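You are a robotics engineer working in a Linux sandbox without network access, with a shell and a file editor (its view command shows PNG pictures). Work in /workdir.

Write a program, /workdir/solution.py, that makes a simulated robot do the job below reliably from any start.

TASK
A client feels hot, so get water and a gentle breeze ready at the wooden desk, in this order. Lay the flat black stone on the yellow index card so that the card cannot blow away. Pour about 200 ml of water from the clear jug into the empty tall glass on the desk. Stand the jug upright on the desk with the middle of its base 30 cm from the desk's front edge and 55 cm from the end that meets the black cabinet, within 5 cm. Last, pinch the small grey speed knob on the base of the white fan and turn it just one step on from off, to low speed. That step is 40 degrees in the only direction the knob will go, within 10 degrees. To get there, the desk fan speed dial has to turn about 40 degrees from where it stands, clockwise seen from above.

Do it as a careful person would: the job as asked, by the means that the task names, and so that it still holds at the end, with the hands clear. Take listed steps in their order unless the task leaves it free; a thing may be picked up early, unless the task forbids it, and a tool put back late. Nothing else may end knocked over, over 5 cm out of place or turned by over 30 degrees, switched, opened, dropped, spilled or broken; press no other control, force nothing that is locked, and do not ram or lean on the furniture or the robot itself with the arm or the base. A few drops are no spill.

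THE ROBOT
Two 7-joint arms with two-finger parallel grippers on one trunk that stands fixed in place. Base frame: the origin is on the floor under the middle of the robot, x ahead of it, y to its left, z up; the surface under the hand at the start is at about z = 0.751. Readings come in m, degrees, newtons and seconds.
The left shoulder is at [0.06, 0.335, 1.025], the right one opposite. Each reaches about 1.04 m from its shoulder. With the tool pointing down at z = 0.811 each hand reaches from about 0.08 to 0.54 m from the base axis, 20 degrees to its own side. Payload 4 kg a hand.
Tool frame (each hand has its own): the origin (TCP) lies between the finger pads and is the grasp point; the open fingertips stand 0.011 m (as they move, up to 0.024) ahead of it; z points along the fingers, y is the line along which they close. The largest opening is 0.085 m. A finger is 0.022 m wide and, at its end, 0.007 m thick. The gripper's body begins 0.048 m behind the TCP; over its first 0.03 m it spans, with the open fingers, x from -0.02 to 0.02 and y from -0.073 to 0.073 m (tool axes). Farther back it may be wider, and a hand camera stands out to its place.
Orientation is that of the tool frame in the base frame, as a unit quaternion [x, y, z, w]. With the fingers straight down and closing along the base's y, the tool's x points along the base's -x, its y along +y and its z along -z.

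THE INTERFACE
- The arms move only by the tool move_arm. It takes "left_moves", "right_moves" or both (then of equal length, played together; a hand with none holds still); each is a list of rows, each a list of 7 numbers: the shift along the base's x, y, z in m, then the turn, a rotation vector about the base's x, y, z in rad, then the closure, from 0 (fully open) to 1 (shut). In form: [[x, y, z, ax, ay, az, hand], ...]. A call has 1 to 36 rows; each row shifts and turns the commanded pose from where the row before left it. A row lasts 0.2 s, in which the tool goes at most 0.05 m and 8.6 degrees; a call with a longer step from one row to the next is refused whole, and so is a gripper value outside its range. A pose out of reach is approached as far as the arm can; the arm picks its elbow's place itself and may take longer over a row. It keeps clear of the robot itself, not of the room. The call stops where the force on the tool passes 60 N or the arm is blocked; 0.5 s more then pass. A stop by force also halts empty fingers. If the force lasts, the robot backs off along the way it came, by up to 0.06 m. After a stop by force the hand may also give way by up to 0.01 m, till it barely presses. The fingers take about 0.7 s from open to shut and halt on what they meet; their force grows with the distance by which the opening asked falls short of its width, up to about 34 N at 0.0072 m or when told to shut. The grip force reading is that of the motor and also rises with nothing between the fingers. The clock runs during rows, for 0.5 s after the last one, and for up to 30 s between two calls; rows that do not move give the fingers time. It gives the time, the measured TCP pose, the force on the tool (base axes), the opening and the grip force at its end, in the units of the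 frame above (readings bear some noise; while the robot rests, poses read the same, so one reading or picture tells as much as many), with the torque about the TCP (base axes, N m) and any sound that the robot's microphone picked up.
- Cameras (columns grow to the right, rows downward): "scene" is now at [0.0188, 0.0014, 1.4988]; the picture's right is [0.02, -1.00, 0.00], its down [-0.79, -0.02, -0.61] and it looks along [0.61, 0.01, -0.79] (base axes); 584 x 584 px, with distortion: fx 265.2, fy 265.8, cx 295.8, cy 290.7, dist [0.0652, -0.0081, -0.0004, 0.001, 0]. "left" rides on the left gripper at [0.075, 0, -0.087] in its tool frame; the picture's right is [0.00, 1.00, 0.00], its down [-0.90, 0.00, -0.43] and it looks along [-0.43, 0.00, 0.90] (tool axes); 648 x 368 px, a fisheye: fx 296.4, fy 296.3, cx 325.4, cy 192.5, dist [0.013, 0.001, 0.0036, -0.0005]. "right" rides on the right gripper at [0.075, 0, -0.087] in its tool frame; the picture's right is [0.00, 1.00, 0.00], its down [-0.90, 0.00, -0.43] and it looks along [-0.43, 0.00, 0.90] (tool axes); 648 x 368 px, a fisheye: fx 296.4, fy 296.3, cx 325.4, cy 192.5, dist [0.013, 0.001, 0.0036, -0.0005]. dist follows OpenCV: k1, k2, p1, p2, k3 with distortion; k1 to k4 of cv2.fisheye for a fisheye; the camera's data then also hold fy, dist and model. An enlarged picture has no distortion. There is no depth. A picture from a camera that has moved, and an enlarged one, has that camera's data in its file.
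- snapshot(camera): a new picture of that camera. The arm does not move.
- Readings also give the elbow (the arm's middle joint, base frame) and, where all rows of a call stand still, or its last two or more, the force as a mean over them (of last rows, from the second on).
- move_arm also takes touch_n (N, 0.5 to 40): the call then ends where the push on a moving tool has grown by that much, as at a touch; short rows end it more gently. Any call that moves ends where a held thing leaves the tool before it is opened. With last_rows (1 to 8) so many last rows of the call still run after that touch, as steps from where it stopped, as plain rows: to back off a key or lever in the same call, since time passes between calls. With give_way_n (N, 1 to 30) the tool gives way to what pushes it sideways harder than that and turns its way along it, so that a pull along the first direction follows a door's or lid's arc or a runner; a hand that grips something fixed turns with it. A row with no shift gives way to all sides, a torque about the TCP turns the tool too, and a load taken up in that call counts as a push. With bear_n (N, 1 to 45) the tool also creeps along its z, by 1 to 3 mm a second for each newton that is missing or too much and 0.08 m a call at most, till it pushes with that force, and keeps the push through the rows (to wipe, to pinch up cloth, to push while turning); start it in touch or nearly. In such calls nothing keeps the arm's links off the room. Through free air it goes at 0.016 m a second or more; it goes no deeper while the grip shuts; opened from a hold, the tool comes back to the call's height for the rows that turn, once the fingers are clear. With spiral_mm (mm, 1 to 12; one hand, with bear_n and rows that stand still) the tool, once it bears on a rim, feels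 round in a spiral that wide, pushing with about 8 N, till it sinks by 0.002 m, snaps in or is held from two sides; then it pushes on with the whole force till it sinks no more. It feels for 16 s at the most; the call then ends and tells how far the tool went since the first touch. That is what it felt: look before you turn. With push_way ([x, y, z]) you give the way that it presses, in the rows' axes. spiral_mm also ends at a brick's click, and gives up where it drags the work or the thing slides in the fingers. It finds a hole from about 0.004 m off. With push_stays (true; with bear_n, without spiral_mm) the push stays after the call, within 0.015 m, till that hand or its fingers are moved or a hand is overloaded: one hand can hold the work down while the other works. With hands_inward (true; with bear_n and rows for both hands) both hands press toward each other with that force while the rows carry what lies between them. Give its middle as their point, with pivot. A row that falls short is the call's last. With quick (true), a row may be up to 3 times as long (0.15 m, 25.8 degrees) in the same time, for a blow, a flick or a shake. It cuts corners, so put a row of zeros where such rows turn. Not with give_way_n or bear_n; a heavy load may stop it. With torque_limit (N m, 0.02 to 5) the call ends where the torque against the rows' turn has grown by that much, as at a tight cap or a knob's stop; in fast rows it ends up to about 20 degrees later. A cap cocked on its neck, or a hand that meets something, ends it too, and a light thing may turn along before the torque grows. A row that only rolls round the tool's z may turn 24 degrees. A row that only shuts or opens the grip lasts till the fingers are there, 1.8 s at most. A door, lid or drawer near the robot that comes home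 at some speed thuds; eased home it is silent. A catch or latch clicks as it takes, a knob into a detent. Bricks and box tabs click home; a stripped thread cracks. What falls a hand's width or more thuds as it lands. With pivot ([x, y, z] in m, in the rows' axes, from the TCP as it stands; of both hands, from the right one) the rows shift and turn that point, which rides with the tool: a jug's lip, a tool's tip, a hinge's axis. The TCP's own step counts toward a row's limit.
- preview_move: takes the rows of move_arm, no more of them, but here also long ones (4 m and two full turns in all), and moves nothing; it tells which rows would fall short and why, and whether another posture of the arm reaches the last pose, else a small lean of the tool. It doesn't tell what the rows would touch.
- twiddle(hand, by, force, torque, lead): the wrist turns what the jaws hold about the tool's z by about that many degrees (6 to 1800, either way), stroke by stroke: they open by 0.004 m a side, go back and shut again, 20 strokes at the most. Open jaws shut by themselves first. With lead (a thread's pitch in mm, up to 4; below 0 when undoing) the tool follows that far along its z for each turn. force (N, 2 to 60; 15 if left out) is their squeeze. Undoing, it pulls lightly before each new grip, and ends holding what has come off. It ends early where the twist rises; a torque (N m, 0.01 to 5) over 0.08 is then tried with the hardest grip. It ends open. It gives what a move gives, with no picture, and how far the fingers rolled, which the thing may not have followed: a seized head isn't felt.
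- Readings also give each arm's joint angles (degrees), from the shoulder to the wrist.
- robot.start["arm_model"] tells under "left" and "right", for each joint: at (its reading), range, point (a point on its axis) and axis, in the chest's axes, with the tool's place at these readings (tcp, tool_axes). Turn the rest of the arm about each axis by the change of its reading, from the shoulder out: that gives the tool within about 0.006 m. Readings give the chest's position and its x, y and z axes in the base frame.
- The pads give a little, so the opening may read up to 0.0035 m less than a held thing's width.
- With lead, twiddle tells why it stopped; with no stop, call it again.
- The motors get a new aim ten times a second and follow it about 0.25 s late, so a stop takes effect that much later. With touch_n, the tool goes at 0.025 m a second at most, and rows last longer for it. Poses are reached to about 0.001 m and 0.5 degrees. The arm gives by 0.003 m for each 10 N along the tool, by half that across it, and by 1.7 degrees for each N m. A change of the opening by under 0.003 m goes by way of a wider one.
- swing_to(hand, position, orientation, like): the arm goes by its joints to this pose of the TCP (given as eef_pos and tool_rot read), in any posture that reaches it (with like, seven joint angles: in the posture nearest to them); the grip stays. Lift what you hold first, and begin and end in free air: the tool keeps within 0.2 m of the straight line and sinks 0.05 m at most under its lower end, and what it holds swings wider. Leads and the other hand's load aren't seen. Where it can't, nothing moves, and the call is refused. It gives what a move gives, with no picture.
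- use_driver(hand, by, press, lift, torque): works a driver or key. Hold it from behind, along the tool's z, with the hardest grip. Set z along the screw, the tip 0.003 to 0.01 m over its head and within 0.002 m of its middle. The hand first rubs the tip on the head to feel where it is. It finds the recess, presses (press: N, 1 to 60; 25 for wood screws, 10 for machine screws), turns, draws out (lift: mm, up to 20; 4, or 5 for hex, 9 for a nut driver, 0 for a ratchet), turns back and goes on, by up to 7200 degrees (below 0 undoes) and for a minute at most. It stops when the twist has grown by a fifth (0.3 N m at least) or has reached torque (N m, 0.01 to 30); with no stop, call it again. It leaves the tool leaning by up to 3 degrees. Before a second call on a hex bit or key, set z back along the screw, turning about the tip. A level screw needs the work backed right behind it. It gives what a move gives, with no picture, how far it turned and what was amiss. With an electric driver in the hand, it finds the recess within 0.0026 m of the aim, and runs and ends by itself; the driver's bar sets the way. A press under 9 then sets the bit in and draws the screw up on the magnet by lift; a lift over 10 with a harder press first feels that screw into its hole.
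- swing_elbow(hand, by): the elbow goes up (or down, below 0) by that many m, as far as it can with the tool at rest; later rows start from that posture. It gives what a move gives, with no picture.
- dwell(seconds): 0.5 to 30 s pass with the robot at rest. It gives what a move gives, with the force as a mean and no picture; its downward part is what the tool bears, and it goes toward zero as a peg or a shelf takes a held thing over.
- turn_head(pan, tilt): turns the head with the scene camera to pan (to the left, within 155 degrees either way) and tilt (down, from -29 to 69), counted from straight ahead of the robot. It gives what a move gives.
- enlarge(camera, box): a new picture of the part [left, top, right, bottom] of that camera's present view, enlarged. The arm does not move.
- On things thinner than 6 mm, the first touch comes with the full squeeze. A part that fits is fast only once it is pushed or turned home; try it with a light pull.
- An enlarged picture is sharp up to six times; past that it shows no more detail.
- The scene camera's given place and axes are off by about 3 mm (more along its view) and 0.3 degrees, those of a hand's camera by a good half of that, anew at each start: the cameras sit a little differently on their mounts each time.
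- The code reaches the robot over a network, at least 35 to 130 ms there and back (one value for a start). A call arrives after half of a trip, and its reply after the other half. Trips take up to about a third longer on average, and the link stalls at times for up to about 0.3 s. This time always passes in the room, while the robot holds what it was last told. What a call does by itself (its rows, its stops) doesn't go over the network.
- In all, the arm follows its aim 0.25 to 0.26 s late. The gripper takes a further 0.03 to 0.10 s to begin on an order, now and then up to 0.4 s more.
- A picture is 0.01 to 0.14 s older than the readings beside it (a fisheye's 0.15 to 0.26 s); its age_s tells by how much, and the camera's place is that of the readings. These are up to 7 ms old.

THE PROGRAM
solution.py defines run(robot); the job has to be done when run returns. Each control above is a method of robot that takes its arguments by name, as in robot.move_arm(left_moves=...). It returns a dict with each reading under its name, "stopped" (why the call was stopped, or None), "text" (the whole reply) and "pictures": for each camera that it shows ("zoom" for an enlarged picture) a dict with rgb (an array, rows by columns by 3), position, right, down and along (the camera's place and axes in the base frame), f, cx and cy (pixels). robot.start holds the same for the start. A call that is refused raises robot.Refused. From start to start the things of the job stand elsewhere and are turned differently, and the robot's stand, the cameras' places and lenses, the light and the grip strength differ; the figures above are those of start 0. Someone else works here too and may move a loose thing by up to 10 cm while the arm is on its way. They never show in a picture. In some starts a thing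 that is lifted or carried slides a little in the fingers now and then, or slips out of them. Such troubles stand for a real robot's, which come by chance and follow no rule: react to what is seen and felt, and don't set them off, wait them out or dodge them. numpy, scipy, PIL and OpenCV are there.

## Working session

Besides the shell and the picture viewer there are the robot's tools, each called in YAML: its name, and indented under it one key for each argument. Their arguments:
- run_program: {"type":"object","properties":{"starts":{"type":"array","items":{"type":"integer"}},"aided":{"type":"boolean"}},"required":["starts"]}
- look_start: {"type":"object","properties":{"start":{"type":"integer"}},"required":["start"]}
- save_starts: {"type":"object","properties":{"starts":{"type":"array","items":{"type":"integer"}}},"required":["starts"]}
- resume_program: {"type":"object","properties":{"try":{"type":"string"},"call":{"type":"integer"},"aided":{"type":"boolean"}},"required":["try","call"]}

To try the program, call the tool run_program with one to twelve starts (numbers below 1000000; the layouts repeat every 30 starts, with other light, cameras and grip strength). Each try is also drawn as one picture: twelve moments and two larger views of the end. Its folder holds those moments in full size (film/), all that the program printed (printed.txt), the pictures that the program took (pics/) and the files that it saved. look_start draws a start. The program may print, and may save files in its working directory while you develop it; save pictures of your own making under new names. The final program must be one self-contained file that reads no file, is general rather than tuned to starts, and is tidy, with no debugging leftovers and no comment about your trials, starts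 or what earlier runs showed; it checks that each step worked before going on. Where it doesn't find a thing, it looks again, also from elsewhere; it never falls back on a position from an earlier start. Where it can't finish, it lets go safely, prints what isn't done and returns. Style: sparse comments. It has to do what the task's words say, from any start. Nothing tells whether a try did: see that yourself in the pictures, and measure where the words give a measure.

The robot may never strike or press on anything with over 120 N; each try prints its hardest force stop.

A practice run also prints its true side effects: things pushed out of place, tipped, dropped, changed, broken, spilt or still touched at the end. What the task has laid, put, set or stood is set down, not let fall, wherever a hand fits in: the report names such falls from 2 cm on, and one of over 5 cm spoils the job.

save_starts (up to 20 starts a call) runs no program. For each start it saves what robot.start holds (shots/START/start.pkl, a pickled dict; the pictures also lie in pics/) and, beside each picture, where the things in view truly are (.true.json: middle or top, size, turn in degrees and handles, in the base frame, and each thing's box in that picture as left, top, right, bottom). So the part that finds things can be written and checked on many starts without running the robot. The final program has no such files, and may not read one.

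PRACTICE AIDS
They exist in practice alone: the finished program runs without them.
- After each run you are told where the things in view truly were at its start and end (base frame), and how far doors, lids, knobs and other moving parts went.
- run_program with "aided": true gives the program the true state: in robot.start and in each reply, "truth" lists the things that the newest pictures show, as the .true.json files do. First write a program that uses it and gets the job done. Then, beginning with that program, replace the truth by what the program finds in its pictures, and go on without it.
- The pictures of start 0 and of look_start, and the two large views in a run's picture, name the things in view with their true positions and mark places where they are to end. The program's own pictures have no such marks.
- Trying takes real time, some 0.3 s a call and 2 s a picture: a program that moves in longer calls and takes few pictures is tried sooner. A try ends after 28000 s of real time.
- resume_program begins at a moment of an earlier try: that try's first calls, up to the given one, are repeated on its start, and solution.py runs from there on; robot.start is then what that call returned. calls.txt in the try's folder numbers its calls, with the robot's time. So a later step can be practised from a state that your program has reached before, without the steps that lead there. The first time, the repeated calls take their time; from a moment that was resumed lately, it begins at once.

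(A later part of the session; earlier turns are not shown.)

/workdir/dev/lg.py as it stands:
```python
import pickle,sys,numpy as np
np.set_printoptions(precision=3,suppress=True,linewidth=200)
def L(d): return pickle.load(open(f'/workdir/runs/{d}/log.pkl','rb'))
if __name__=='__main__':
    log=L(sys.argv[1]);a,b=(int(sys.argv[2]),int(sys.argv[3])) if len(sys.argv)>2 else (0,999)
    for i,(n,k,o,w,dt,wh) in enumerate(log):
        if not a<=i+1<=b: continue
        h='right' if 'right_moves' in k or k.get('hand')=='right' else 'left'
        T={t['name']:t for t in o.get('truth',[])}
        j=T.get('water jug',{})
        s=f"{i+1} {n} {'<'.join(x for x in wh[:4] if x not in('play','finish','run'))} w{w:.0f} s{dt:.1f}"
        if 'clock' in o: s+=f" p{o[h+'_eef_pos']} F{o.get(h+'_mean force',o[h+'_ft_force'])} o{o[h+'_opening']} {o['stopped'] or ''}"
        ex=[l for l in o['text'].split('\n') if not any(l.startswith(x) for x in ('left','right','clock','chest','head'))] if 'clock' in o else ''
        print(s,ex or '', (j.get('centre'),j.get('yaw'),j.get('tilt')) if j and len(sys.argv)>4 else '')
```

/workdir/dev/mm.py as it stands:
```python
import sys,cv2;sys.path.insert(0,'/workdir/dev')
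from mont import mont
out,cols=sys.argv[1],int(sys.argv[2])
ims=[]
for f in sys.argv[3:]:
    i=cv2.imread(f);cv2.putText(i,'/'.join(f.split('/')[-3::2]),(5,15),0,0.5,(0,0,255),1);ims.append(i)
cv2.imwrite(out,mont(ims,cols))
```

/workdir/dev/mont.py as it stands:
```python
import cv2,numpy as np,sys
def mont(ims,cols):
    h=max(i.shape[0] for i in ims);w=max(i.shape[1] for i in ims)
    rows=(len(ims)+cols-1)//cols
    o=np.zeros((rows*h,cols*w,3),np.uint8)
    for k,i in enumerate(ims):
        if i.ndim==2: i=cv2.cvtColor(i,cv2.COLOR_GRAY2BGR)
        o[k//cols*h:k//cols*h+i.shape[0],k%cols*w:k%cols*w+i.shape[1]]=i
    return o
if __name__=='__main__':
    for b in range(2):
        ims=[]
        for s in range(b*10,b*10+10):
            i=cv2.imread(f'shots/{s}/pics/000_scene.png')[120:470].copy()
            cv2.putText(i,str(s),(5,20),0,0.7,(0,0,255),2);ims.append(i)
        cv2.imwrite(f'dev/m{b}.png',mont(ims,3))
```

```bash
cd /workdir; python - <<'EOF'
import sys;sys.path.insert(0,'/workdir/dev')
from lg import *
for s in (30,33,35,37,38,41):
    log=L(f'010_start{s}')
    out=[]
    for n,k,o,w,dt,wh in log:
        if n=='dwell':
            j={t['name']:t for t in o['truth']}.get('water jug',{})
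            out.append(f"{j.get('tilt')}:{-o['left_mean force'][2]:.2f}")
    print(s,*out, 'wall',round(sum(l[3] for l in log)))
    # static readings without load
    f=np.array([o['left_mean force'] for n,k,o,w,dt,wh in log if 'left_mean force' in o and abs(o['left_mean force'][2])<2]);print(f.mean(0),f.std(0),len(f))
    f=np.array([o['right_ft_force'] for n,k,o,w,dt,wh in log[:100] if 'right_ft_force' in o]);print(f.mean(0),f.std(0),len(f))
EOF
python dev/lg.py 010_start33 19 53; python dev/lg.py 010_start30 43 64 1
```

```text
30 53:15.23 58:15.11 62:15.31 65:15.19 67:14.97 70:14.37 72:13.45 72:13.31 65:13.15 wall 1597
[ 0.121  0.008 -0.044] [0.441 0.483 0.181] 14
[ 0.028 -0.068  0.091] [0.438 0.511 0.553] 69
33 59:15.23 62:15.20 64:15.12 66:15.03 69:14.83 71:14.04 73:13.21 66:13.17 wall 1785
[-0.259 -0.07  -0.05 ] [0.757 0.331 0.637] 17
[-0.014  0.068  0.046] [0.46  0.535 0.482] 69
35 52:15.21 61:15.16 63:15.22 66:15.18 68:14.81 71:14.15 73:13.38 73:12.95 65:13.04 wall 1640
[ 0.256 -0.007 -0.093] [0.727 0.171 0.687] 16
[-0.09   0.033 -0.001] [0.504 0.536 0.436] 69
37 60:15.24 63:15.32 65:15.25 67:15.17 70:14.27 72:13.65 73:13.16 65:13.07 wall 1679
[0.057 0.056 0.118] [0.45  0.175 0.406] 15
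[-0.104  0.073 -0.027] [0.451 0.511 0.491] 70
38 53:15.15 60:15.15 63:15.38 65:15.13 67:14.84 70:14.33 72:13.48 73:13.22 63:13.10 wall 1510
[ 0.092 -0.008 -0.158] [0.198 0.423 0.499] 12
[-0.028 -0.075  0.003] [0.478 0.523 0.538] 69
41 57:15.32 61:15.22 64:15.11 66:15.33 68:14.69 71:14.27 73:13.48 73:13.11 65:13.03 wall 1681
[-0.053  0.117 -0.099] [0.274 0.448 0.429] 16
[-0.003 -0.01  -0.049] [0.531 0.533 0.491] 69
19 enlarge enlarged<close_up<glance<locate w3 s0.0  
20 move_arm open<hover<nudge_card w4 s15.7 p[0.2997, 0.4898, 1.21] F[-0.17, 0.08, 0.24] o0.0016   
21 swing_to swing<hover<nudge_card<lay_stone w19 s8.6 p[0.4619, 0.0548, 1.0797] F[0.7, 0.7, 0.9] o0.0016   
22 move_arm go<hover<nudge_card w6 s2.2 p[0.4606, 0.0547, 0.877] F[0.1, -1.2, 0.2] o0.0016   
23 snapshot snapshot<hover<nudge_card<lay_stone w4 s0.0  
24 move_arm go<hover<nudge_card w3 s1.5 p[0.4607, 0.0533, 0.8768] F[-0.6, 0.6, 0.2] o0.0016   
25 move_arm go<nudge_card<lay_stone w5 s2.3 p[0.4605, 0.0535, 0.7924] F[-0.2, 0.1, 0.3] o0.0016   
26 move_arm go<nudge_card<lay_stone w8 s2.6 p[0.4602, 0.0542, 0.7772] F[-0.1, 1.1, -0.2] o0.0014 stopped in row 10 (left hand): the force on the tool changed by as much as was asked; the commanded pose now lies on the row's line, as far along as the tool got ["stopped in row 10 (left hand): the force on the tool changed by as much as was asked; the commanded pose now lies on the row's line, as far along as the tool got"] 
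27 move_arm wipe<nudge_card<lay_stone w9 s2.6 p[0.4206, 0.0541, 0.7774] F[1.9, 0.3, 3.6] o0.0014   
28 move_arm go<nudge_card<lay_stone w8 s2.4 p[0.4199, 0.053, 0.875] F[0.4, -0.7, 0.6] o0.0017   
29 move_arm go<park<clear w5 s2.4 p[0.4196, 0.0545, 1.0767] F[0.8, 0.0, -0.4] o0.0017   
30 swing_to swing<park<clear w18 s8.8 p[0.3002, 0.4896, 1.2097] F[-0.4, 1.4, -0.4] o0.0017   
31 enlarge enlarged<close_up<glance<locate w3 s0.0  
32 enlarge enlarged<close_up<glance<locate w3 s0.0  
33 move_arm open<hover<take w16 s10.4 p[0.3002, 0.4895, 1.2098] F[-0.16, 0.07, 0.01] o0.0855   
34 swing_to swing<hover<take<lay_stone w10 s5.7 p[0.3924, 0.2567, 1.0801] F[0.0, -0.1, 0.7] o0.0855   
35 move_arm go<hover<take w5 s2.2 p[0.3939, 0.2567, 0.874] F[0.3, -0.2, 1.2] o0.0855   
36 snapshot snapshot<hover<take<lay_stone w4 s0.0  
37 move_arm go<hover<take w5 s1.9 p[0.3984, 0.2637, 0.8731] F[0.2, -0.2, -0.3] o0.0855   
38 move_arm go<feel_to<take w12 s5.0 p[0.3987, 0.2649, 0.7735] F[0.3, -0.6, -1.5] o0.0855   
39 move_arm open<pinch<take w5 s1.8 p[0.3986, 0.2646, 0.7736] F[0.07, -0.32, 0.12] o0.055   
40 move_arm go<take<lay_stone w4 s1.2 p[0.3988, 0.2649, 0.7835] F[0.0, 0.5, -0.1] o0.055   
41 move_arm go<take<lay_stone w4 s1.6 p[0.3983, 0.2651, 0.8139] F[0.4, 0.7, -1.1] o0.055   
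42 move_arm go<carry<lay_stone w13 s5.0 p[0.4146, 0.0538, 0.8135] F[0.5, -0.4, -0.9] o0.055   
43 snapshot snapshot<lay_stone w4 s0.0  
44 move_arm go<lay_stone w4 s1.4 p[0.4134, 0.0552, 0.8132] F[-0.4, 0.5, -0.5] o0.055   
45 move_arm go<set_down<lay_stone w8 s3.1 p[0.4128, 0.0542, 0.7759] F[0.5, -0.4, 0.4] o0.055 stopped in row 12 (left hand): the force on the tool changed by as much as was asked; the commanded pose now lies on the row's line, as far along as the tool got ["stopped in row 12 (left hand): the force on the tool changed by as much as was asked; the commanded pose now lies on the row's line, as far along as the tool got"] 
46 move_arm go<set_down<lay_stone w4 s1.1 p[0.4135, 0.0549, 0.7759] F[-0.8, 0.2, 0.1] o0.055   
47 move_arm open<set_down<lay_stone w4 s1.2 p[0.4135, 0.0548, 0.776] F[-0.12, 0.04, 0.13] o0.0848   
48 move_arm go<set_down<lay_stone w6 s2.2 p[0.4141, 0.0549, 0.8737] F[-0.5, 0.2, -0.4] o0.0848   
49 move_arm go<set_down<lay_stone w2 s1.0 p[0.4142, 0.055, 0.8733] F[-0.22, -0.1, -0.1] o0.0848   
50 move_arm go<park<clear w4 s2.2 p[0.4136, 0.0552, 1.0807] F[-0.7, 0.0, 0.5] o0.0848   
51 swing_to swing<park<clear w13 s8.0 p[0.2998, 0.4896, 1.2099] F[-0.5, -0.4, -0.1] o0.0848   
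52 enlarge enlarged<close_up<glance<locate w2 s0.0  
53 enlarge enlarged<close_up<glance<locate w3 s0.0  
43 enlarge enlarged<close_up<glance<locate w2 s0.0  ([0.797, 0.054, 0.856], 171.0, 0)
44 move_arm open<hover<take w45 s32.9 p[0.3001, 0.4901, 1.2099] F[-0.07, 0.17, 0.0] o0.0365   ([0.797, 0.054, 0.856], 171.0, 0)
45 swing_to swing<hover<take<move_jug w9 s4.9 p[0.6401, 0.1283, 1.0796] F[0.0, -0.7, 0.1] o0.0359   ([0.797, 0.054, 0.856], 171.0, 0)
46 move_arm go<hover<take w4 s1.8 p[0.7455, 0.061, 1.0282] F[0.5, 0.5, 0.2] o0.0359   ([0.797, 0.054, 0.856], 171.0, 0)
47 snapshot snapshot<hover<take<move_jug w4 s0.0  ([0.797, 0.054, 0.856], 171.0, 0)
48 move_arm go<hover<take w2 s1.5 p[0.7555, 0.0691, 1.0277] F[0.0, 0.4, -0.3] o0.0359   ([0.797, 0.054, 0.856], 171.0, 0)
49 move_arm go<feel_to<take w7 s5.0 p[0.8001, 0.093, 0.9413] F[-0.4, 0.4, -0.1] o0.0359   ([0.797, 0.054, 0.856], 171.0, 0)
50 move_arm open<pinch<take w3 s1.2 p[0.8002, 0.0905, 0.9427] F[1.25, -1.52, 0.14] o0.0086   ([0.798, 0.054, 0.856], 173.0, 0)
51 move_arm go<take<move_jug w10 s3.9 p[0.7134, 0.1658, 0.9539] F[3.3, 0.0, 2.2] o0.0073   ([0.716, 0.131, 0.856], 173.0, 0)
52 move_arm go<take<move_jug w6 s2.3 p[0.7119, 0.1676, 0.9835] F[-0.6, 0.7, -14.5] o0.0077   ([0.715, 0.127, 0.887], 170.0, 3)
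53 move_arm go<carry<move_jug w26 s8.8 p[0.5676, 0.1588, 0.9853] F[-0.5, 0.7, -15.0] o0.0077   ([0.528, 0.157, 0.889], 77.0, 3)
54 move_arm go<carry<move_jug w15 s4.4 p[0.5133, 0.1541, 0.9859] F[0.0, 0.1, -14.9] o0.0079   ([0.483, 0.172, 0.881], 43.0, 2)
55 move_arm go<set_down<move_jug w6 s2.7 p[0.5138, 0.1542, 0.9618] F[-0.3, -0.1, -14.7] o0.0079 stopped in row 10 (left hand): the force on the tool changed by as much as was asked; the commanded pose now lies on the row's line, as far along as the tool got ["stopped in row 10 (left hand): the force on the tool changed by as much as was asked; the commanded pose now lies on the row's line, as far along as the tool got"] ([0.483, 0.173, 0.857], 43.0, 2)
56 move_arm go<set_down<move_jug w6 s2.0 p[0.5117, 0.1542, 0.9633] F[-0.9, 1.4, -11.4] o0.0058   ([0.484, 0.171, 0.858], 46.0, 2)
57 move_arm go<set_down<move_jug w4 s1.1 p[0.5123, 0.154, 0.9631] F[-0.2, -0.2, -5.4] o0.0058   ([0.484, 0.171, 0.857], 46.0, 2)
58 move_arm go<set_down<move_jug w3 s1.0 p[0.5122, 0.1539, 0.9631] F[3.2, -1.1, 0.2] o0.0058   ([0.484, 0.171, 0.857], 46.0, 2)
59 move_arm open<set_down<move_jug w6 s2.5 p[0.5123, 0.1552, 0.9638] F[0.13, -0.17, -2.08] o0.036   ([0.486, 0.169, 0.856], 47.0, 0)
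60 move_arm go<set_down<move_jug w4 s2.2 p[0.5203, 0.2026, 1.0286] F[-0.5, 0.0, -0.2] o0.036   ([0.486, 0.169, 0.856], 47.0, 0)
61 move_arm go<set_down<move_jug w2 s1.0 p[0.5201, 0.2023, 1.0283] F[-0.39, 0.23, -0.11] o0.036   ([0.486, 0.169, 0.856], 47.0, 0)
62 move_arm go<park<clear w2 s1.3 p[0.5191, 0.2027, 1.0804] F[-0.2, -0.7, 0.6] o0.036   ([0.486, 0.169, 0.856], 47.0, 0)
63 swing_to swing<park<clear w7 s4.2 p[0.3001, 0.4905, 1.2105] F[0.8, 0.3, -0.8] o0.036   ([0.486, 0.169, 0.856], 47.0, 0)
64 enlarge enlarged<close_up<glance<locate w2 s0.0  ([0.486, 0.169, 0.856], 47.0, 0)
```

```bash
cd /workdir; cat > dev/slip.py <<'EOF'
from lg import *
from scipy.spatial.transform import Rotation as R
for d in sys.argv[1:]:
    log=L(d);print(d);out=[]
    for i,(n,k,o,w,dt,wh) in enumerate(log):
        if 'clock' not in o: continue
        rows=k.get('left_moves')
        if rows is not None: shut=rows[-1][6]==1
        elif n!='dwell': continue
        if not shut:
            if out: print('  ',' | '.join(out));out=[]
            continue
        T={t['name']:t for t in o['truth']}
        name='spa stone' if o['left_opening']>0.04 else 'water jug'
        if name not in T: continue
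        rel=R.from_quat(o['left_tool_rot']).inv().apply(np.array(T[name]['centre'])-o['left_eef_pos'])
        if n=='move_arm': out.append(f"{i+1} {(rel*1000).round().astype(int).tolist()} o{o['left_opening']*1000:.1f} t{T[name]['tilt']}")
EOF
cd dev; python slip.py 010_start{30,33,35,37,38,41}
```

```text
010_start30
   26 [-4, 0, 16] o54.8 t0 | 27 [-4, -1, 15] o54.8 t0 | 28 [-4, 0, 15] o54.8 t0 | 29 [-6, 0, 17] o54.1 t3 | 30 [-5, 0, 16] o54.1 t3 | 32 [-5, 0, 17] o54.1 t3 | 33 [-5, 0, 16] o54.1 t3 | 34 [-5, 0, 16] o54.1 t3
   50 [-60, 31, 66] o8.6 t0 | 51 [-62, 31, 77] o7.3 t0 | 52 [-64, 23, 79] o7.7 t3 | 53 [-64, 21, 79] o7.7 t3 | 54 [-65, 17, 88] o7.9 t2 | 55 [-66, 17, 88] o7.9 t2 | 56 [-63, 29, 86] o5.8 t2 | 57 [-63, 29, 87] o5.8 t2 | 58 [-63, 29, 87] o5.8 t2
   73 [-34, 75, 10] o15.1 t0 | 74 [-36, 74, 10] o15.8 t3 | 75 [-59, 60, 9] o24.3 t3 | 76 [-56, 61, 11] o24.3 t25 | 78 [-37, 76, 11] o17.6 t45 | 79 [-36, 77, 11] o16.8 t53 | 82 [-31, 79, 13] o15.1 t58 | 85 [-30, 79, 13] o14.8 t62 | 88 [-30, 80, 14] o14.8 t65 | 91 [-30, 79, 14] o14.8 t67 | 94 [-30, 80, 14] o14.8 t70 | 97 [-30, 79, 14] o14.5 t72 | 99 [-30, 79, 14] o14.8 t73 | 101 [-29, 79, 14] o14.8 t65 | 103 [-30, 79, 14] o14.8 t50 | 104 [-32, 79, 12] o14.8 t41 | 105 [-43, 72, 11] o17.6 t14 | 106 [-54, 62, 12] o22.4 t4 | 107 [-54, 63, 11] o22.8 t4 | 108 [-43, 72, 5] o18.4 t1 | 109 [-43, 73, 5] o17.9 t1 | 110 [-41, 73, 4] o17.9 t1 | 111 [-41, 74, 4] o17.6 t0
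010_start33
   39 [-2, 0, 13] o55.0 t1 | 40 [-3, 0, 13] o55.0 t1 | 41 [-3, 0, 13] o55.0 t1 | 42 [-3, 0, 12] o55.0 t1 | 44 [-3, 0, 12] o55.0 t1 | 45 [-2, 0, 13] o55.0 t2 | 46 [-3, 0, 13] o55.0 t2
   62 [-22, 56, 88] o6.9 t0 | 63 [-22, 55, 88] o6.2 t3 | 64 [-24, 54, 90] o6.7 t6 | 65 [-24, 53, 90] o6.9 t5 | 66 [-24, 53, 90] o6.9 t5 | 67 [-24, 53, 90] o6.9 t5 | 68 [-22, 54, 89] o6.4 t1 | 69 [-22, 55, 89] o6.4 t0
   84 [-35, 75, 11] o14.6 t0 | 85 [-36, 74, 11] o15.2 t2 | 86 [-64, 49, 18] o27.1 t17 | 87 [-50, 62, 19] o19.9 t28 | 89 [-35, 73, 18] o15.0 t51 | 90 [-35, 73, 17] o15.0 t59 | 93 [-35, 73, 17] o15.0 t62 | 96 [-35, 73, 17] o15.0 t64 | 99 [-35, 73, 18] o15.0 t66 | 102 [-35, 73, 17] o15.0 t69 | 105 [-35, 74, 17] o15.0 t71 | 108 [-35, 73, 17] o15.0 t73 | 110 [-34, 73, 17] o15.0 t65 | 112 [-34, 73, 17] o15.0 t59 | 113 [-35, 73, 17] o15.0 t51 | 114 [-39, 71, 18] o15.7 t20 | 115 [-46, 65, 18] o17.7 t11 | 116 [-46, 65, 18] o17.7 t11 | 117 [-36, 73, 14] o14.8 t9
010_start35
   26 [0, 0, 13] o55.5 t1 | 27 [0, 0, 13] o55.5 t1 | 28 [-1, 0, 13] o55.5 t1 | 29 [0, 0, 13] o55.5 t1 | 31 [-1, -1, 13] o55.5 t1 | 32 [0, 0, 13] o55.5 t1 | 33 [0, 0, 13] o55.5 t1
   49 [-23, -46, 87] o8.3 t0 | 50 [-23, -46, 88] o7.9 t3 | 51 [-24, -41, 91] o9.3 t3 | 52 [-24, -38, 95] o9.3 t3 | 53 [-24, -38, 95] o9.3 t3 | 54 [-25, -38, 94] o9.3 t3 | 55 [-20, -45, 93] o7.3 t3 | 56 [-20, -45, 93] o7.3 t3 | 57 [-20, -45, 93] o7.3 t3
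   72 [-34, 74, 10] o15.0 t0 | 73 [-35, 74, 11] o15.3 t2 | 74 [-59, 56, 17] o24.1 t9 | 75 [-58, 57, 18] o23.7 t32 | 77 [-36, 76, 17] o14.7 t45 | 78 [-33, 78, 16] o14.7 t52 | 81 [-32, 78, 16] o14.2 t61 | 84 [-32, 78, 16] o14.2 t63 | 87 [-33, 78, 16] o14.2 t66 | 90 [-32, 78, 17] o14.2 t68 | 93 [-32, 78, 17] o14.8 t71 | 96 [-32, 78, 17] o14.8 t73 | 98 [-32, 78, 16] o14.8 t73 | 100 [-32, 78, 16] o14.8 t65 | 102 [-33, 78, 17] o14.5 t52 | 103 [-33, 78, 17] o14.7 t44 | 104 [-45, 70, 18] o17.6 t19 | 105 [-55, 63, 16] o21.3 t11 | 106 [-57, 61, 21] o21.5 t14 | 107 [-43, 72, 19] o16.7 t14 | 108 [-41, 73, 19] o16.7 t14
010_start37
   26 [-3, 1, 13] o55.6 t0 | 27 [-2, 1, 14] o55.1 t0 | 28 [-2, 0, 13] o55.1 t0 | 29 [-3, 0, 14] o55.1 t0 | 31 [-2, 1, 14] o55.1 t0 | 32 [-3, 1, 14] o55.1 t0 | 33 [-3, 1, 13] o55.1 t0
   49 [-28, -29, 84] o8.6 t0 | 50 [-27, -27, 85] o8.6 t2 | 51 [-28, -27, 84] o8.6 t6 | 52 [-28, -27, 85] o8.6 t7 | 53 [-28, -27, 84] o8.6 t7 | 54 [-28, -27, 85] o8.3 t1 | 55 [-28, -27, 85] o8.3 t1 | 56 [-27, -27, 84] o8.3 t0
   71 [-34, 74, 13] o14.8 t0 | 72 [-35, 74, 12] o14.8 t2 | 73 [-46, 66, 15] o17.9 t2 | 74 [-45, 66, 17] o17.9 t23 | 76 [-35, 73, 17] o15.0 t51 | 77 [-34, 73, 17] o15.0 t60 | 80 [-34, 73, 17] o15.0 t62 | 83 [-34, 73, 16] o15.0 t65 | 86 [-34, 73, 17] o15.0 t67 | 89 [-33, 73, 17] o15.0 t70 | 92 [-34, 73, 16] o15.0 t72 | 94 [-34, 73, 17] o15.0 t73 | 96 [-34, 73, 17] o15.0 t65 | 98 [-34, 73, 17] o15.0 t60 | 99 [-34, 73, 17] o15.0 t51 | 100 [-35, 72, 17] o15.0 t16 | 101 [-43, 68, 17] o16.9 t4 | 102 [-43, 68, 17] o16.9 t4 | 103 [-35, 72, 11] o15.1 t0
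010_start38
   26 [-2, 1, 15] o55.2 t0 | 27 [-2, 0, 16] o55.2 t0 | 28 [-2, 0, 16] o55.2 t0 | 29 [-2, 0, 16] o55.2 t0 | 30 [-3, 0, 15] o55.2 t0 | 32 [-2, 0, 15] o55.2 t0 | 33 [-3, 0, 16] o55.2 t0 | 34 [-3, 0, 15] o55.2 t0
   51 [-33, 74, 12] o14.9 t0 | 52 [-34, 72, 21] o16.0 t4 | 53 [-57, 57, 15] o23.0 t9 | 54 [-58, 56, 11] o23.3 t30 | 55 [-57, 57, 15] o23.3 t32 | 57 [-35, 76, 13] o14.7 t46 | 58 [-33, 77, 13] o14.6 t53 | 61 [-33, 77, 12] o14.6 t60 | 64 [-33, 77, 12] o14.6 t63 | 67 [-33, 77, 12] o14.6 t65 | 70 [-33, 77, 12] o14.6 t67 | 73 [-32, 77, 13] o14.6 t70 | 76 [-32, 77, 12] o14.6 t72 | 78 [-32, 77, 12] o14.6 t73 | 80 [-32, 78, 14] o14.6 t63 | 82 [-32, 78, 14] o14.6 t52 | 83 [-34, 78, 14] o14.6 t43 | 84 [-45, 70, 16] o17.6 t19 | 85 [-56, 62, 16] o21.6 t13 | 86 [-56, 62, 15] o21.6 t13 | 87 [-44, 71, 13] o16.9 t14 | 88 [-44, 72, 12] o16.4 t14
010_start41
   26 [-1, 0, 12] o56.0 t0 | 27 [-1, 1, 12] o56.0 t0 | 28 [-1, 1, 12] o56.0 t0 | 29 [-1, 0, 12] o56.0 t0 | 31 [-1, 1, 12] o56.0 t0 | 32 [-1, 0, 12] o56.0 t0 | 33 [-1, 0, 12] o56.0 t0
   49 [-50, -56, 81] o9.0 t0 | 50 [-49, -54, 83] o8.1 t4 | 51 [-49, -50, 87] o9.0 t4 | 52 [-50, -48, 88] o9.0 t4 | 53 [-50, -49, 89] o9.0 t4 | 54 [-46, -54, 87] o7.5 t2 | 55 [-46, -53, 87] o7.5 t2
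   70 [-35, 75, 11] o14.7 t0 | 71 [-36, 74, 11] o15.4 t2 | 72 [-50, 64, 18] o20.1 t2 | 73 [-49, 63, 19] o20.1 t25 | 75 [-35, 74, 17] o14.8 t49 | 76 [-34, 74, 17] o14.8 t57 | 79 [-34, 74, 17] o14.8 t61 | 82 [-34, 75, 17] o14.8 t63 | 85 [-34, 75, 16] o14.8 t66 | 88 [-34, 74, 17] o14.8 t68 | 91 [-33, 75, 17] o14.8 t70 | 94 [-33, 75, 17] o14.8 t73 | 96 [-33, 74, 17] o14.8 t73 | 98 [-33, 75, 17] o14.8 t65 | 100 [-33, 74, 17] o14.8 t57 | 101 [-33, 74, 18] o14.8 t48 | 102 [-38, 73, 18] o15.1 t16 | 103 [-45, 67, 19] o17.3 t7 | 104 [-45, 68, 19] o17.3 t7 | 105 [-35, 74, 13] o14.7 t3 | 106 [-37, 74, 9] o14.7 t0
```

```bash
cd /workdir; ls runs/010_start30 runs/010_start30/film runs/010_start30/pics | head -100; python dev/mm.py /tmp/m.png 3 runs/010_start30/pics/*left.png runs/010_start33/pics/*left.png
```

```text
runs/010_start30:
calls.txt
film
film.png
log.pkl
pics
printed.txt
solution.py

runs/010_start30/film:
00_0s.png
01_17s.png
02_28s.png
03_58s.png
04_83s.png
05_131s.png
06_153s.png
07_185s.png
08_230s.png
09_281s.png
10_319s.png
11_361s.png

runs/010_start30/pics:
000_left.json
000_left.png
000_right.json
000_right.png
000_scene.json
000_scene.png
008_scene.json
008_scene.png
009_zoom.json
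009_zoom.png
010_zoom.json
010_zoom.png
011_zoom.json
011_zoom.png
012_zoom.json
012_zoom.png
014_zoom.json
014_zoom.png
015_zoom.json
015_zoom.png
016_zoom.json
016_zoom.png
017_zoom.json
017_zoom.png
019_zoom.json
019_zoom.png
020_zoom.json
020_zoom.png
021_zoom.json
021_zoom.png
022_zoom.json
022_zoom.png
023_zoom.json
023_zoom.png
029_left.json
029_left.png
039_left.json
039_left.png
051_zoom.json
051_zoom.png
052_zoom.json
052_zoom.png
053_zoom.json
053_zoom.png
054_zoom.json
054_zoom.png
060_left.json
060_left.png
081_zoom.json
081_zoom.png
082_zoom.json
082_zoom.png
087_left.json
087_left.png
097_zoom.json
097_zoom.png
100_zoom.json
100_zoom.png
105_zoom.json
105_zoom.png
108_zoom.json
108_zoom.png
112_zoom.json
112_zoom.png
115_zoom.json
115_zoom.png
119_zoom.json
119_zoom.png
143_zoom.json
143_zoom.png
144_zoom.json
144_zoom.png
145_zoom.json
145_zoom.png
150_right.json
150_right.png
```

```bash
cd /workdir; python dev/lg.py 010_start35 71 76 1 | cut -c1-200;  python dev/lg.py 010_start35 102 112 1 | sed 's/stopped in.*"\]/STOP/'; python dev/lg.py 010_start38 83 92 1 | sed 's/stopped in.*"\]/STOP/';  python dev/lg.py 010_start33 83 88 1;  python dev/lg.py 010_start33 113 121 1 | sed 's/stopped in.*"\]/STOP/'; python dev/lg.py 010_start30 104 115 1 | sed 's/stopped in.*"\]/STOP/'
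```

```text
71 move_arm go<feel_to<take w13 s4.9 p[0.6959, 0.0674, 0.8811] F[-0.6, 0.0, 0.6] o0.0378   ([0.622, 0.049, 0.856], 15.0, 0)
72 move_arm open<pinch<take w5 s1.3 p[0.6979, 0.0687, 0.8808] F[2.19, 0.09, -0.16] o0.015   ([0.622, 0.05, 0.856], 15.0, 0)
73 move_arm go<take<pour w5 s1.2 p[0.6965, 0.0678, 0.8868] F[-1.6, -0.4, -10.7] o0.0153   ([0.621, 0.049, 0.859], 15.0, 2)
74 move_arm go<take<pour w8 s3.8 p[0.6962, 0.0684, 0.9266] F[0.7, -1.0, -15.7] o0.0241   ([0.624, 0.052, 0.889], 15.0, 9)
75 move_arm go<fill<pour w13 s5.1 p[0.5459, -0.1023, 0.9954] F[-0.7, -0.2, -14.5] o0.0237   ([0.499, -0.126, 0.931], 30.0, 32)
76 enlarge enlarged<close_up<fill<pour w3 s0.0  ([0.5, -0.126, 0.931], 30.0, 32)
102 move_arm go<fill<pour w21 s2.8 p[0.4876, -0.1362, 1.0438] F[0.0, -1.2, -12.6] o0.0145   ([0.47, -0.152, 0.961], 41.0, 52)
103 move_arm go<fill<pour w10 s2.1 p[0.5081, -0.1243, 1.0385] F[0.3, -0.1, -12.8] o0.0147   ([0.48, -0.146, 0.96], 39.0, 44)
104 move_arm go<fill<pour w15 s6.0 p[0.5451, -0.1033, 0.9967] F[0.0, 0.2, -13.1] o0.0176   ([0.489, -0.138, 0.943], 36.0, 19)
105 move_arm go<carry<pour w12 s4.8 p[0.5956, 0.0806, 0.9265] F[0.1, 0.3, -12.6] o0.0213   ([0.52, 0.057, 0.896], 23.0, 11)
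106 move_arm go<set_down<pour w7 s2.8 p[0.5963, 0.0802, 0.8995] F[0.1, -0.8, -11.6] o0.0215 STOP ([0.522, 0.053, 0.866], 23.0, 14)
107 move_arm go<set_down<pour w9 s2.4 p[0.5936, 0.0822, 0.9016] F[-1.6, 0.7, -7.4] o0.0167   ([0.521, 0.053, 0.866], 24.0, 14)
108 move_arm go<set_down<pour w4 s1.0 p[0.5949, 0.0835, 0.9] F[0.4, 2.4, -3.2] o0.0167   ([0.522, 0.053, 0.866], 25.0, 14)
109 move_arm open<set_down<pour w18 s2.6 p[0.5949, 0.0852, 0.9] F[0.05, 0.16, -1.29] o0.0379   ([0.52, 0.063, 0.856], 2.0, 0)
110 move_arm go<set_down<pour w15 s2.3 p[0.5669, 0.1735, 0.9147] F[-0.4, 0.3, 0.5] o0.0379   ([0.52, 0.063, 0.856], 2.0, 0)
111 move_arm go<set_down<pour w7 s2.4 p[0.5654, 0.1725, 1.0151] F[-0.8, -0.2, 0.0] o0.0379   ([0.52, 0.063, 0.856], 2.0, 0)
112 move_arm go<park<clear w4 s1.4 p[0.5668, 0.1723, 1.0808] F[-0.4, -0.2, -0.1] o0.0379   ([0.52, 0.063, 0.856], 2.0, 0)
83 move_arm go<fill<pour w6 s2.0 p[0.4895, -0.0211, 1.037] F[-0.5, 1.1, -13.0] o0.0146   ([0.454, -0.017, 0.959], 0.0, 43)
84 move_arm go<fill<pour w11 s5.8 p[0.5324, -0.0278, 0.9957] F[-0.6, 0.2, -12.5] o0.0176   ([0.467, -0.016, 0.943], -4.0, 19)
85 move_arm go<carry<pour w20 s7.4 p[0.5765, 0.1679, 0.9248] F[-0.7, -0.1, -12.5] o0.0216   ([0.514, 0.121, 0.892], 43.0, 13)
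86 move_arm go<set_down<pour w11 s2.7 p[0.5772, 0.1684, 0.8979] F[0.0, -0.3, -14.2] o0.0216 STOP ([0.514, 0.122, 0.866], 43.0, 13)
87 move_arm go<set_down<pour w11 s2.5 p[0.5757, 0.1666, 0.8995] F[-1.2, 0.8, -6.8] o0.0169   ([0.514, 0.119, 0.866], 44.0, 14)
88 move_arm go<set_down<pour w5 s1.0 p[0.5766, 0.167, 0.8988] F[-0.5, 3.1, -3.3] o0.0164   ([0.514, 0.12, 0.866], 44.0, 14)
89 move_arm open<set_down<pour w21 s2.4 p[0.5767, 0.1686, 0.8987] F[0.57, 1.15, -1.74] o0.0376   ([0.517, 0.126, 0.856], 19.0, 0)
90 move_arm go<set_down<pour w32 s3.0 p[0.5206, 0.2417, 0.9153] F[0.6, -0.4, 0.8] o0.0376   ([0.517, 0.126, 0.856], 19.0, 0)
91 move_arm go<set_down<pour w8 s2.5 p[0.5209, 0.2423, 1.0151] F[0.5, 1.4, 0.4] o0.0376   ([0.517, 0.126, 0.856], 19.0, 0)
92 move_arm go<park<clear w6 s1.4 p[0.5209, 0.2418, 1.0804] F[-1.4, 0.3, -1.1] o0.0376   ([0.517, 0.126, 0.856], 19.0, 0)
83 move_arm go<feel_to<take w8 s4.9 p[0.6602, 0.2422, 0.8816] F[0.5, -0.2, 0.3] o0.0385   ([0.603, 0.187, 0.856], 44.0, 0)
84 move_arm open<pinch<take w3 s1.3 p[0.6595, 0.2426, 0.8819] F[-0.31, 0.17, -0.23] o0.0146   ([0.603, 0.187, 0.856], 44.0, 0)
85 move_arm go<take<pour w4 s1.2 p[0.6596, 0.2428, 0.8882] F[-0.2, -0.1, -11.9] o0.0152   ([0.604, 0.189, 0.859], 44.0, 2)
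86 move_arm go<take<pour w15 s3.0 p[0.659, 0.2433, 0.9249] F[-1.0, 0.2, -13.6] o0.0271   ([0.608, 0.198, 0.879], 44.0, 17)
87 move_arm go<fill<pour w29 s7.6 p[0.509, -0.1175, 0.9954] F[-0.5, -0.8, -15.2] o0.0199   ([0.459, -0.147, 0.938], 33.0, 28)
88 enlarge enlarged<close_up<fill<pour w2 s0.0  ([0.459, -0.147, 0.938], 33.0, 28)
113 move_arm go<fill<pour w5 s2.1 p[0.4718, -0.141, 1.0376] F[-0.4, 0.3, -13.0] o0.015   ([0.447, -0.16, 0.961], 39.0, 51)
114 move_arm go<fill<pour w16 s5.1 p[0.5093, -0.119, 0.9977] F[0.3, 0.3, -13.4] o0.0157   ([0.453, -0.156, 0.95], 36.0, 20)
115 move_arm go<carry<pour w19 s5.4 p[0.6121, 0.1127, 0.9266] F[-0.7, 0.8, -12.5] o0.0177   ([0.553, 0.061, 0.904], 44.0, 11)
116 move_arm go<set_down<pour w12 s3.3 p[0.6121, 0.1127, 0.8853] F[0.6, 0.8, -12.1] o0.0177 STOP ([0.553, 0.061, 0.863], 44.0, 11)
117 move_arm go<set_down<pour w12 s2.6 p[0.6089, 0.1116, 0.8879] F[-2.5, 0.1, -3.8] o0.0148   ([0.549, 0.061, 0.863], 42.0, 9)
118 move_arm open<set_down<pour w10 s3.1 p[0.6082, 0.1123, 0.8865] F[0.02, 0.21, -1.43] o0.0382   ([0.544, 0.07, 0.857], 32.0, 2)
119 move_arm go<set_down<pour w7 s2.4 p[0.5532, 0.1876, 0.914] F[-0.4, -0.7, -0.9] o0.0382   ([0.544, 0.07, 0.857], 32.0, 2)
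120 move_arm go<set_down<pour w6 s2.4 p[0.5531, 0.1874, 1.0141] F[-1.1, -1.0, -0.5] o0.0382   ([0.544, 0.07, 0.857], 32.0, 2)
121 move_arm go<park<clear w4 s1.5 p[0.5526, 0.1881, 1.0792] F[-0.8, -0.7, -0.1] o0.0382   ([0.544, 0.07, 0.857], 32.0, 2)
104 move_arm go<fill<pour w8 s2.0 p[0.4827, -0.0167, 1.0358] F[0.4, -1.0, -13.2] o0.0148   ([0.445, -0.01, 0.959], -3.0, 41)
105 move_arm go<fill<pour w17 s5.0 p[0.5254, -0.0241, 0.9951] F[-0.1, 0.4, -13.2] o0.0176   ([0.458, -0.008, 0.946], -7.0, 14)
106 move_arm go<carry<pour w16 s5.0 p[0.5886, 0.0761, 0.9247] F[0.4, 0.0, -13.3] o0.0224   ([0.513, 0.056, 0.895], 22.0, 4)
107 move_arm go<set_down<pour w13 s3.2 p[0.5895, 0.0767, 0.8866] F[-0.2, 0.5, -11.6] o0.0228 STOP ([0.513, 0.057, 0.859], 22.0, 4)
108 move_arm go<set_down<pour w11 s2.5 p[0.5897, 0.0765, 0.8879] F[-0.7, 0.3, -8.1] o0.0184   ([0.513, 0.06, 0.858], 19.0, 1)
109 move_arm go<set_down<pour w4 s1.0 p[0.5905, 0.0768, 0.8867] F[1.0, 1.3, -6.5] o0.0179   ([0.513, 0.06, 0.857], 18.0, 1)
110 move_arm go<set_down<pour w3 s1.0 p[0.5913, 0.0782, 0.8852] F[2.9, 2.3, -4.7] o0.0179   ([0.514, 0.061, 0.857], 19.0, 1)
111 move_arm go<set_down<pour w3 s1.0 p[0.592, 0.0786, 0.884] F[4.1, 2.8, -1.7] o0.0176   ([0.514, 0.061, 0.856], 19.0, 0)
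112 move_arm open<set_down<pour w6 s1.9 p[0.5915, 0.0793, 0.8842] F[-0.14, -0.15, -2.32] o0.0378   ([0.514, 0.061, 0.856], 19.0, 0)
113 move_arm go<set_down<pour w4 s2.5 p[0.562, 0.1667, 0.9159] F[-0.4, -0.4, -0.3] o0.0378   ([0.514, 0.061, 0.856], 19.0, 0)
114 move_arm go<set_down<pour w4 s2.6 p[0.5619, 0.1656, 1.015] F[0.6, -0.1, -0.2] o0.0378   ([0.514, 0.061, 0.856], 19.0, 0)
115 move_arm go<park<clear w4 s1.6 p[0.5621, 0.1661, 1.0809] F[-0.5, 0.1, 0.2] o0.0378   ([0.514, 0.061, 0.856], 19.0, 0)
```

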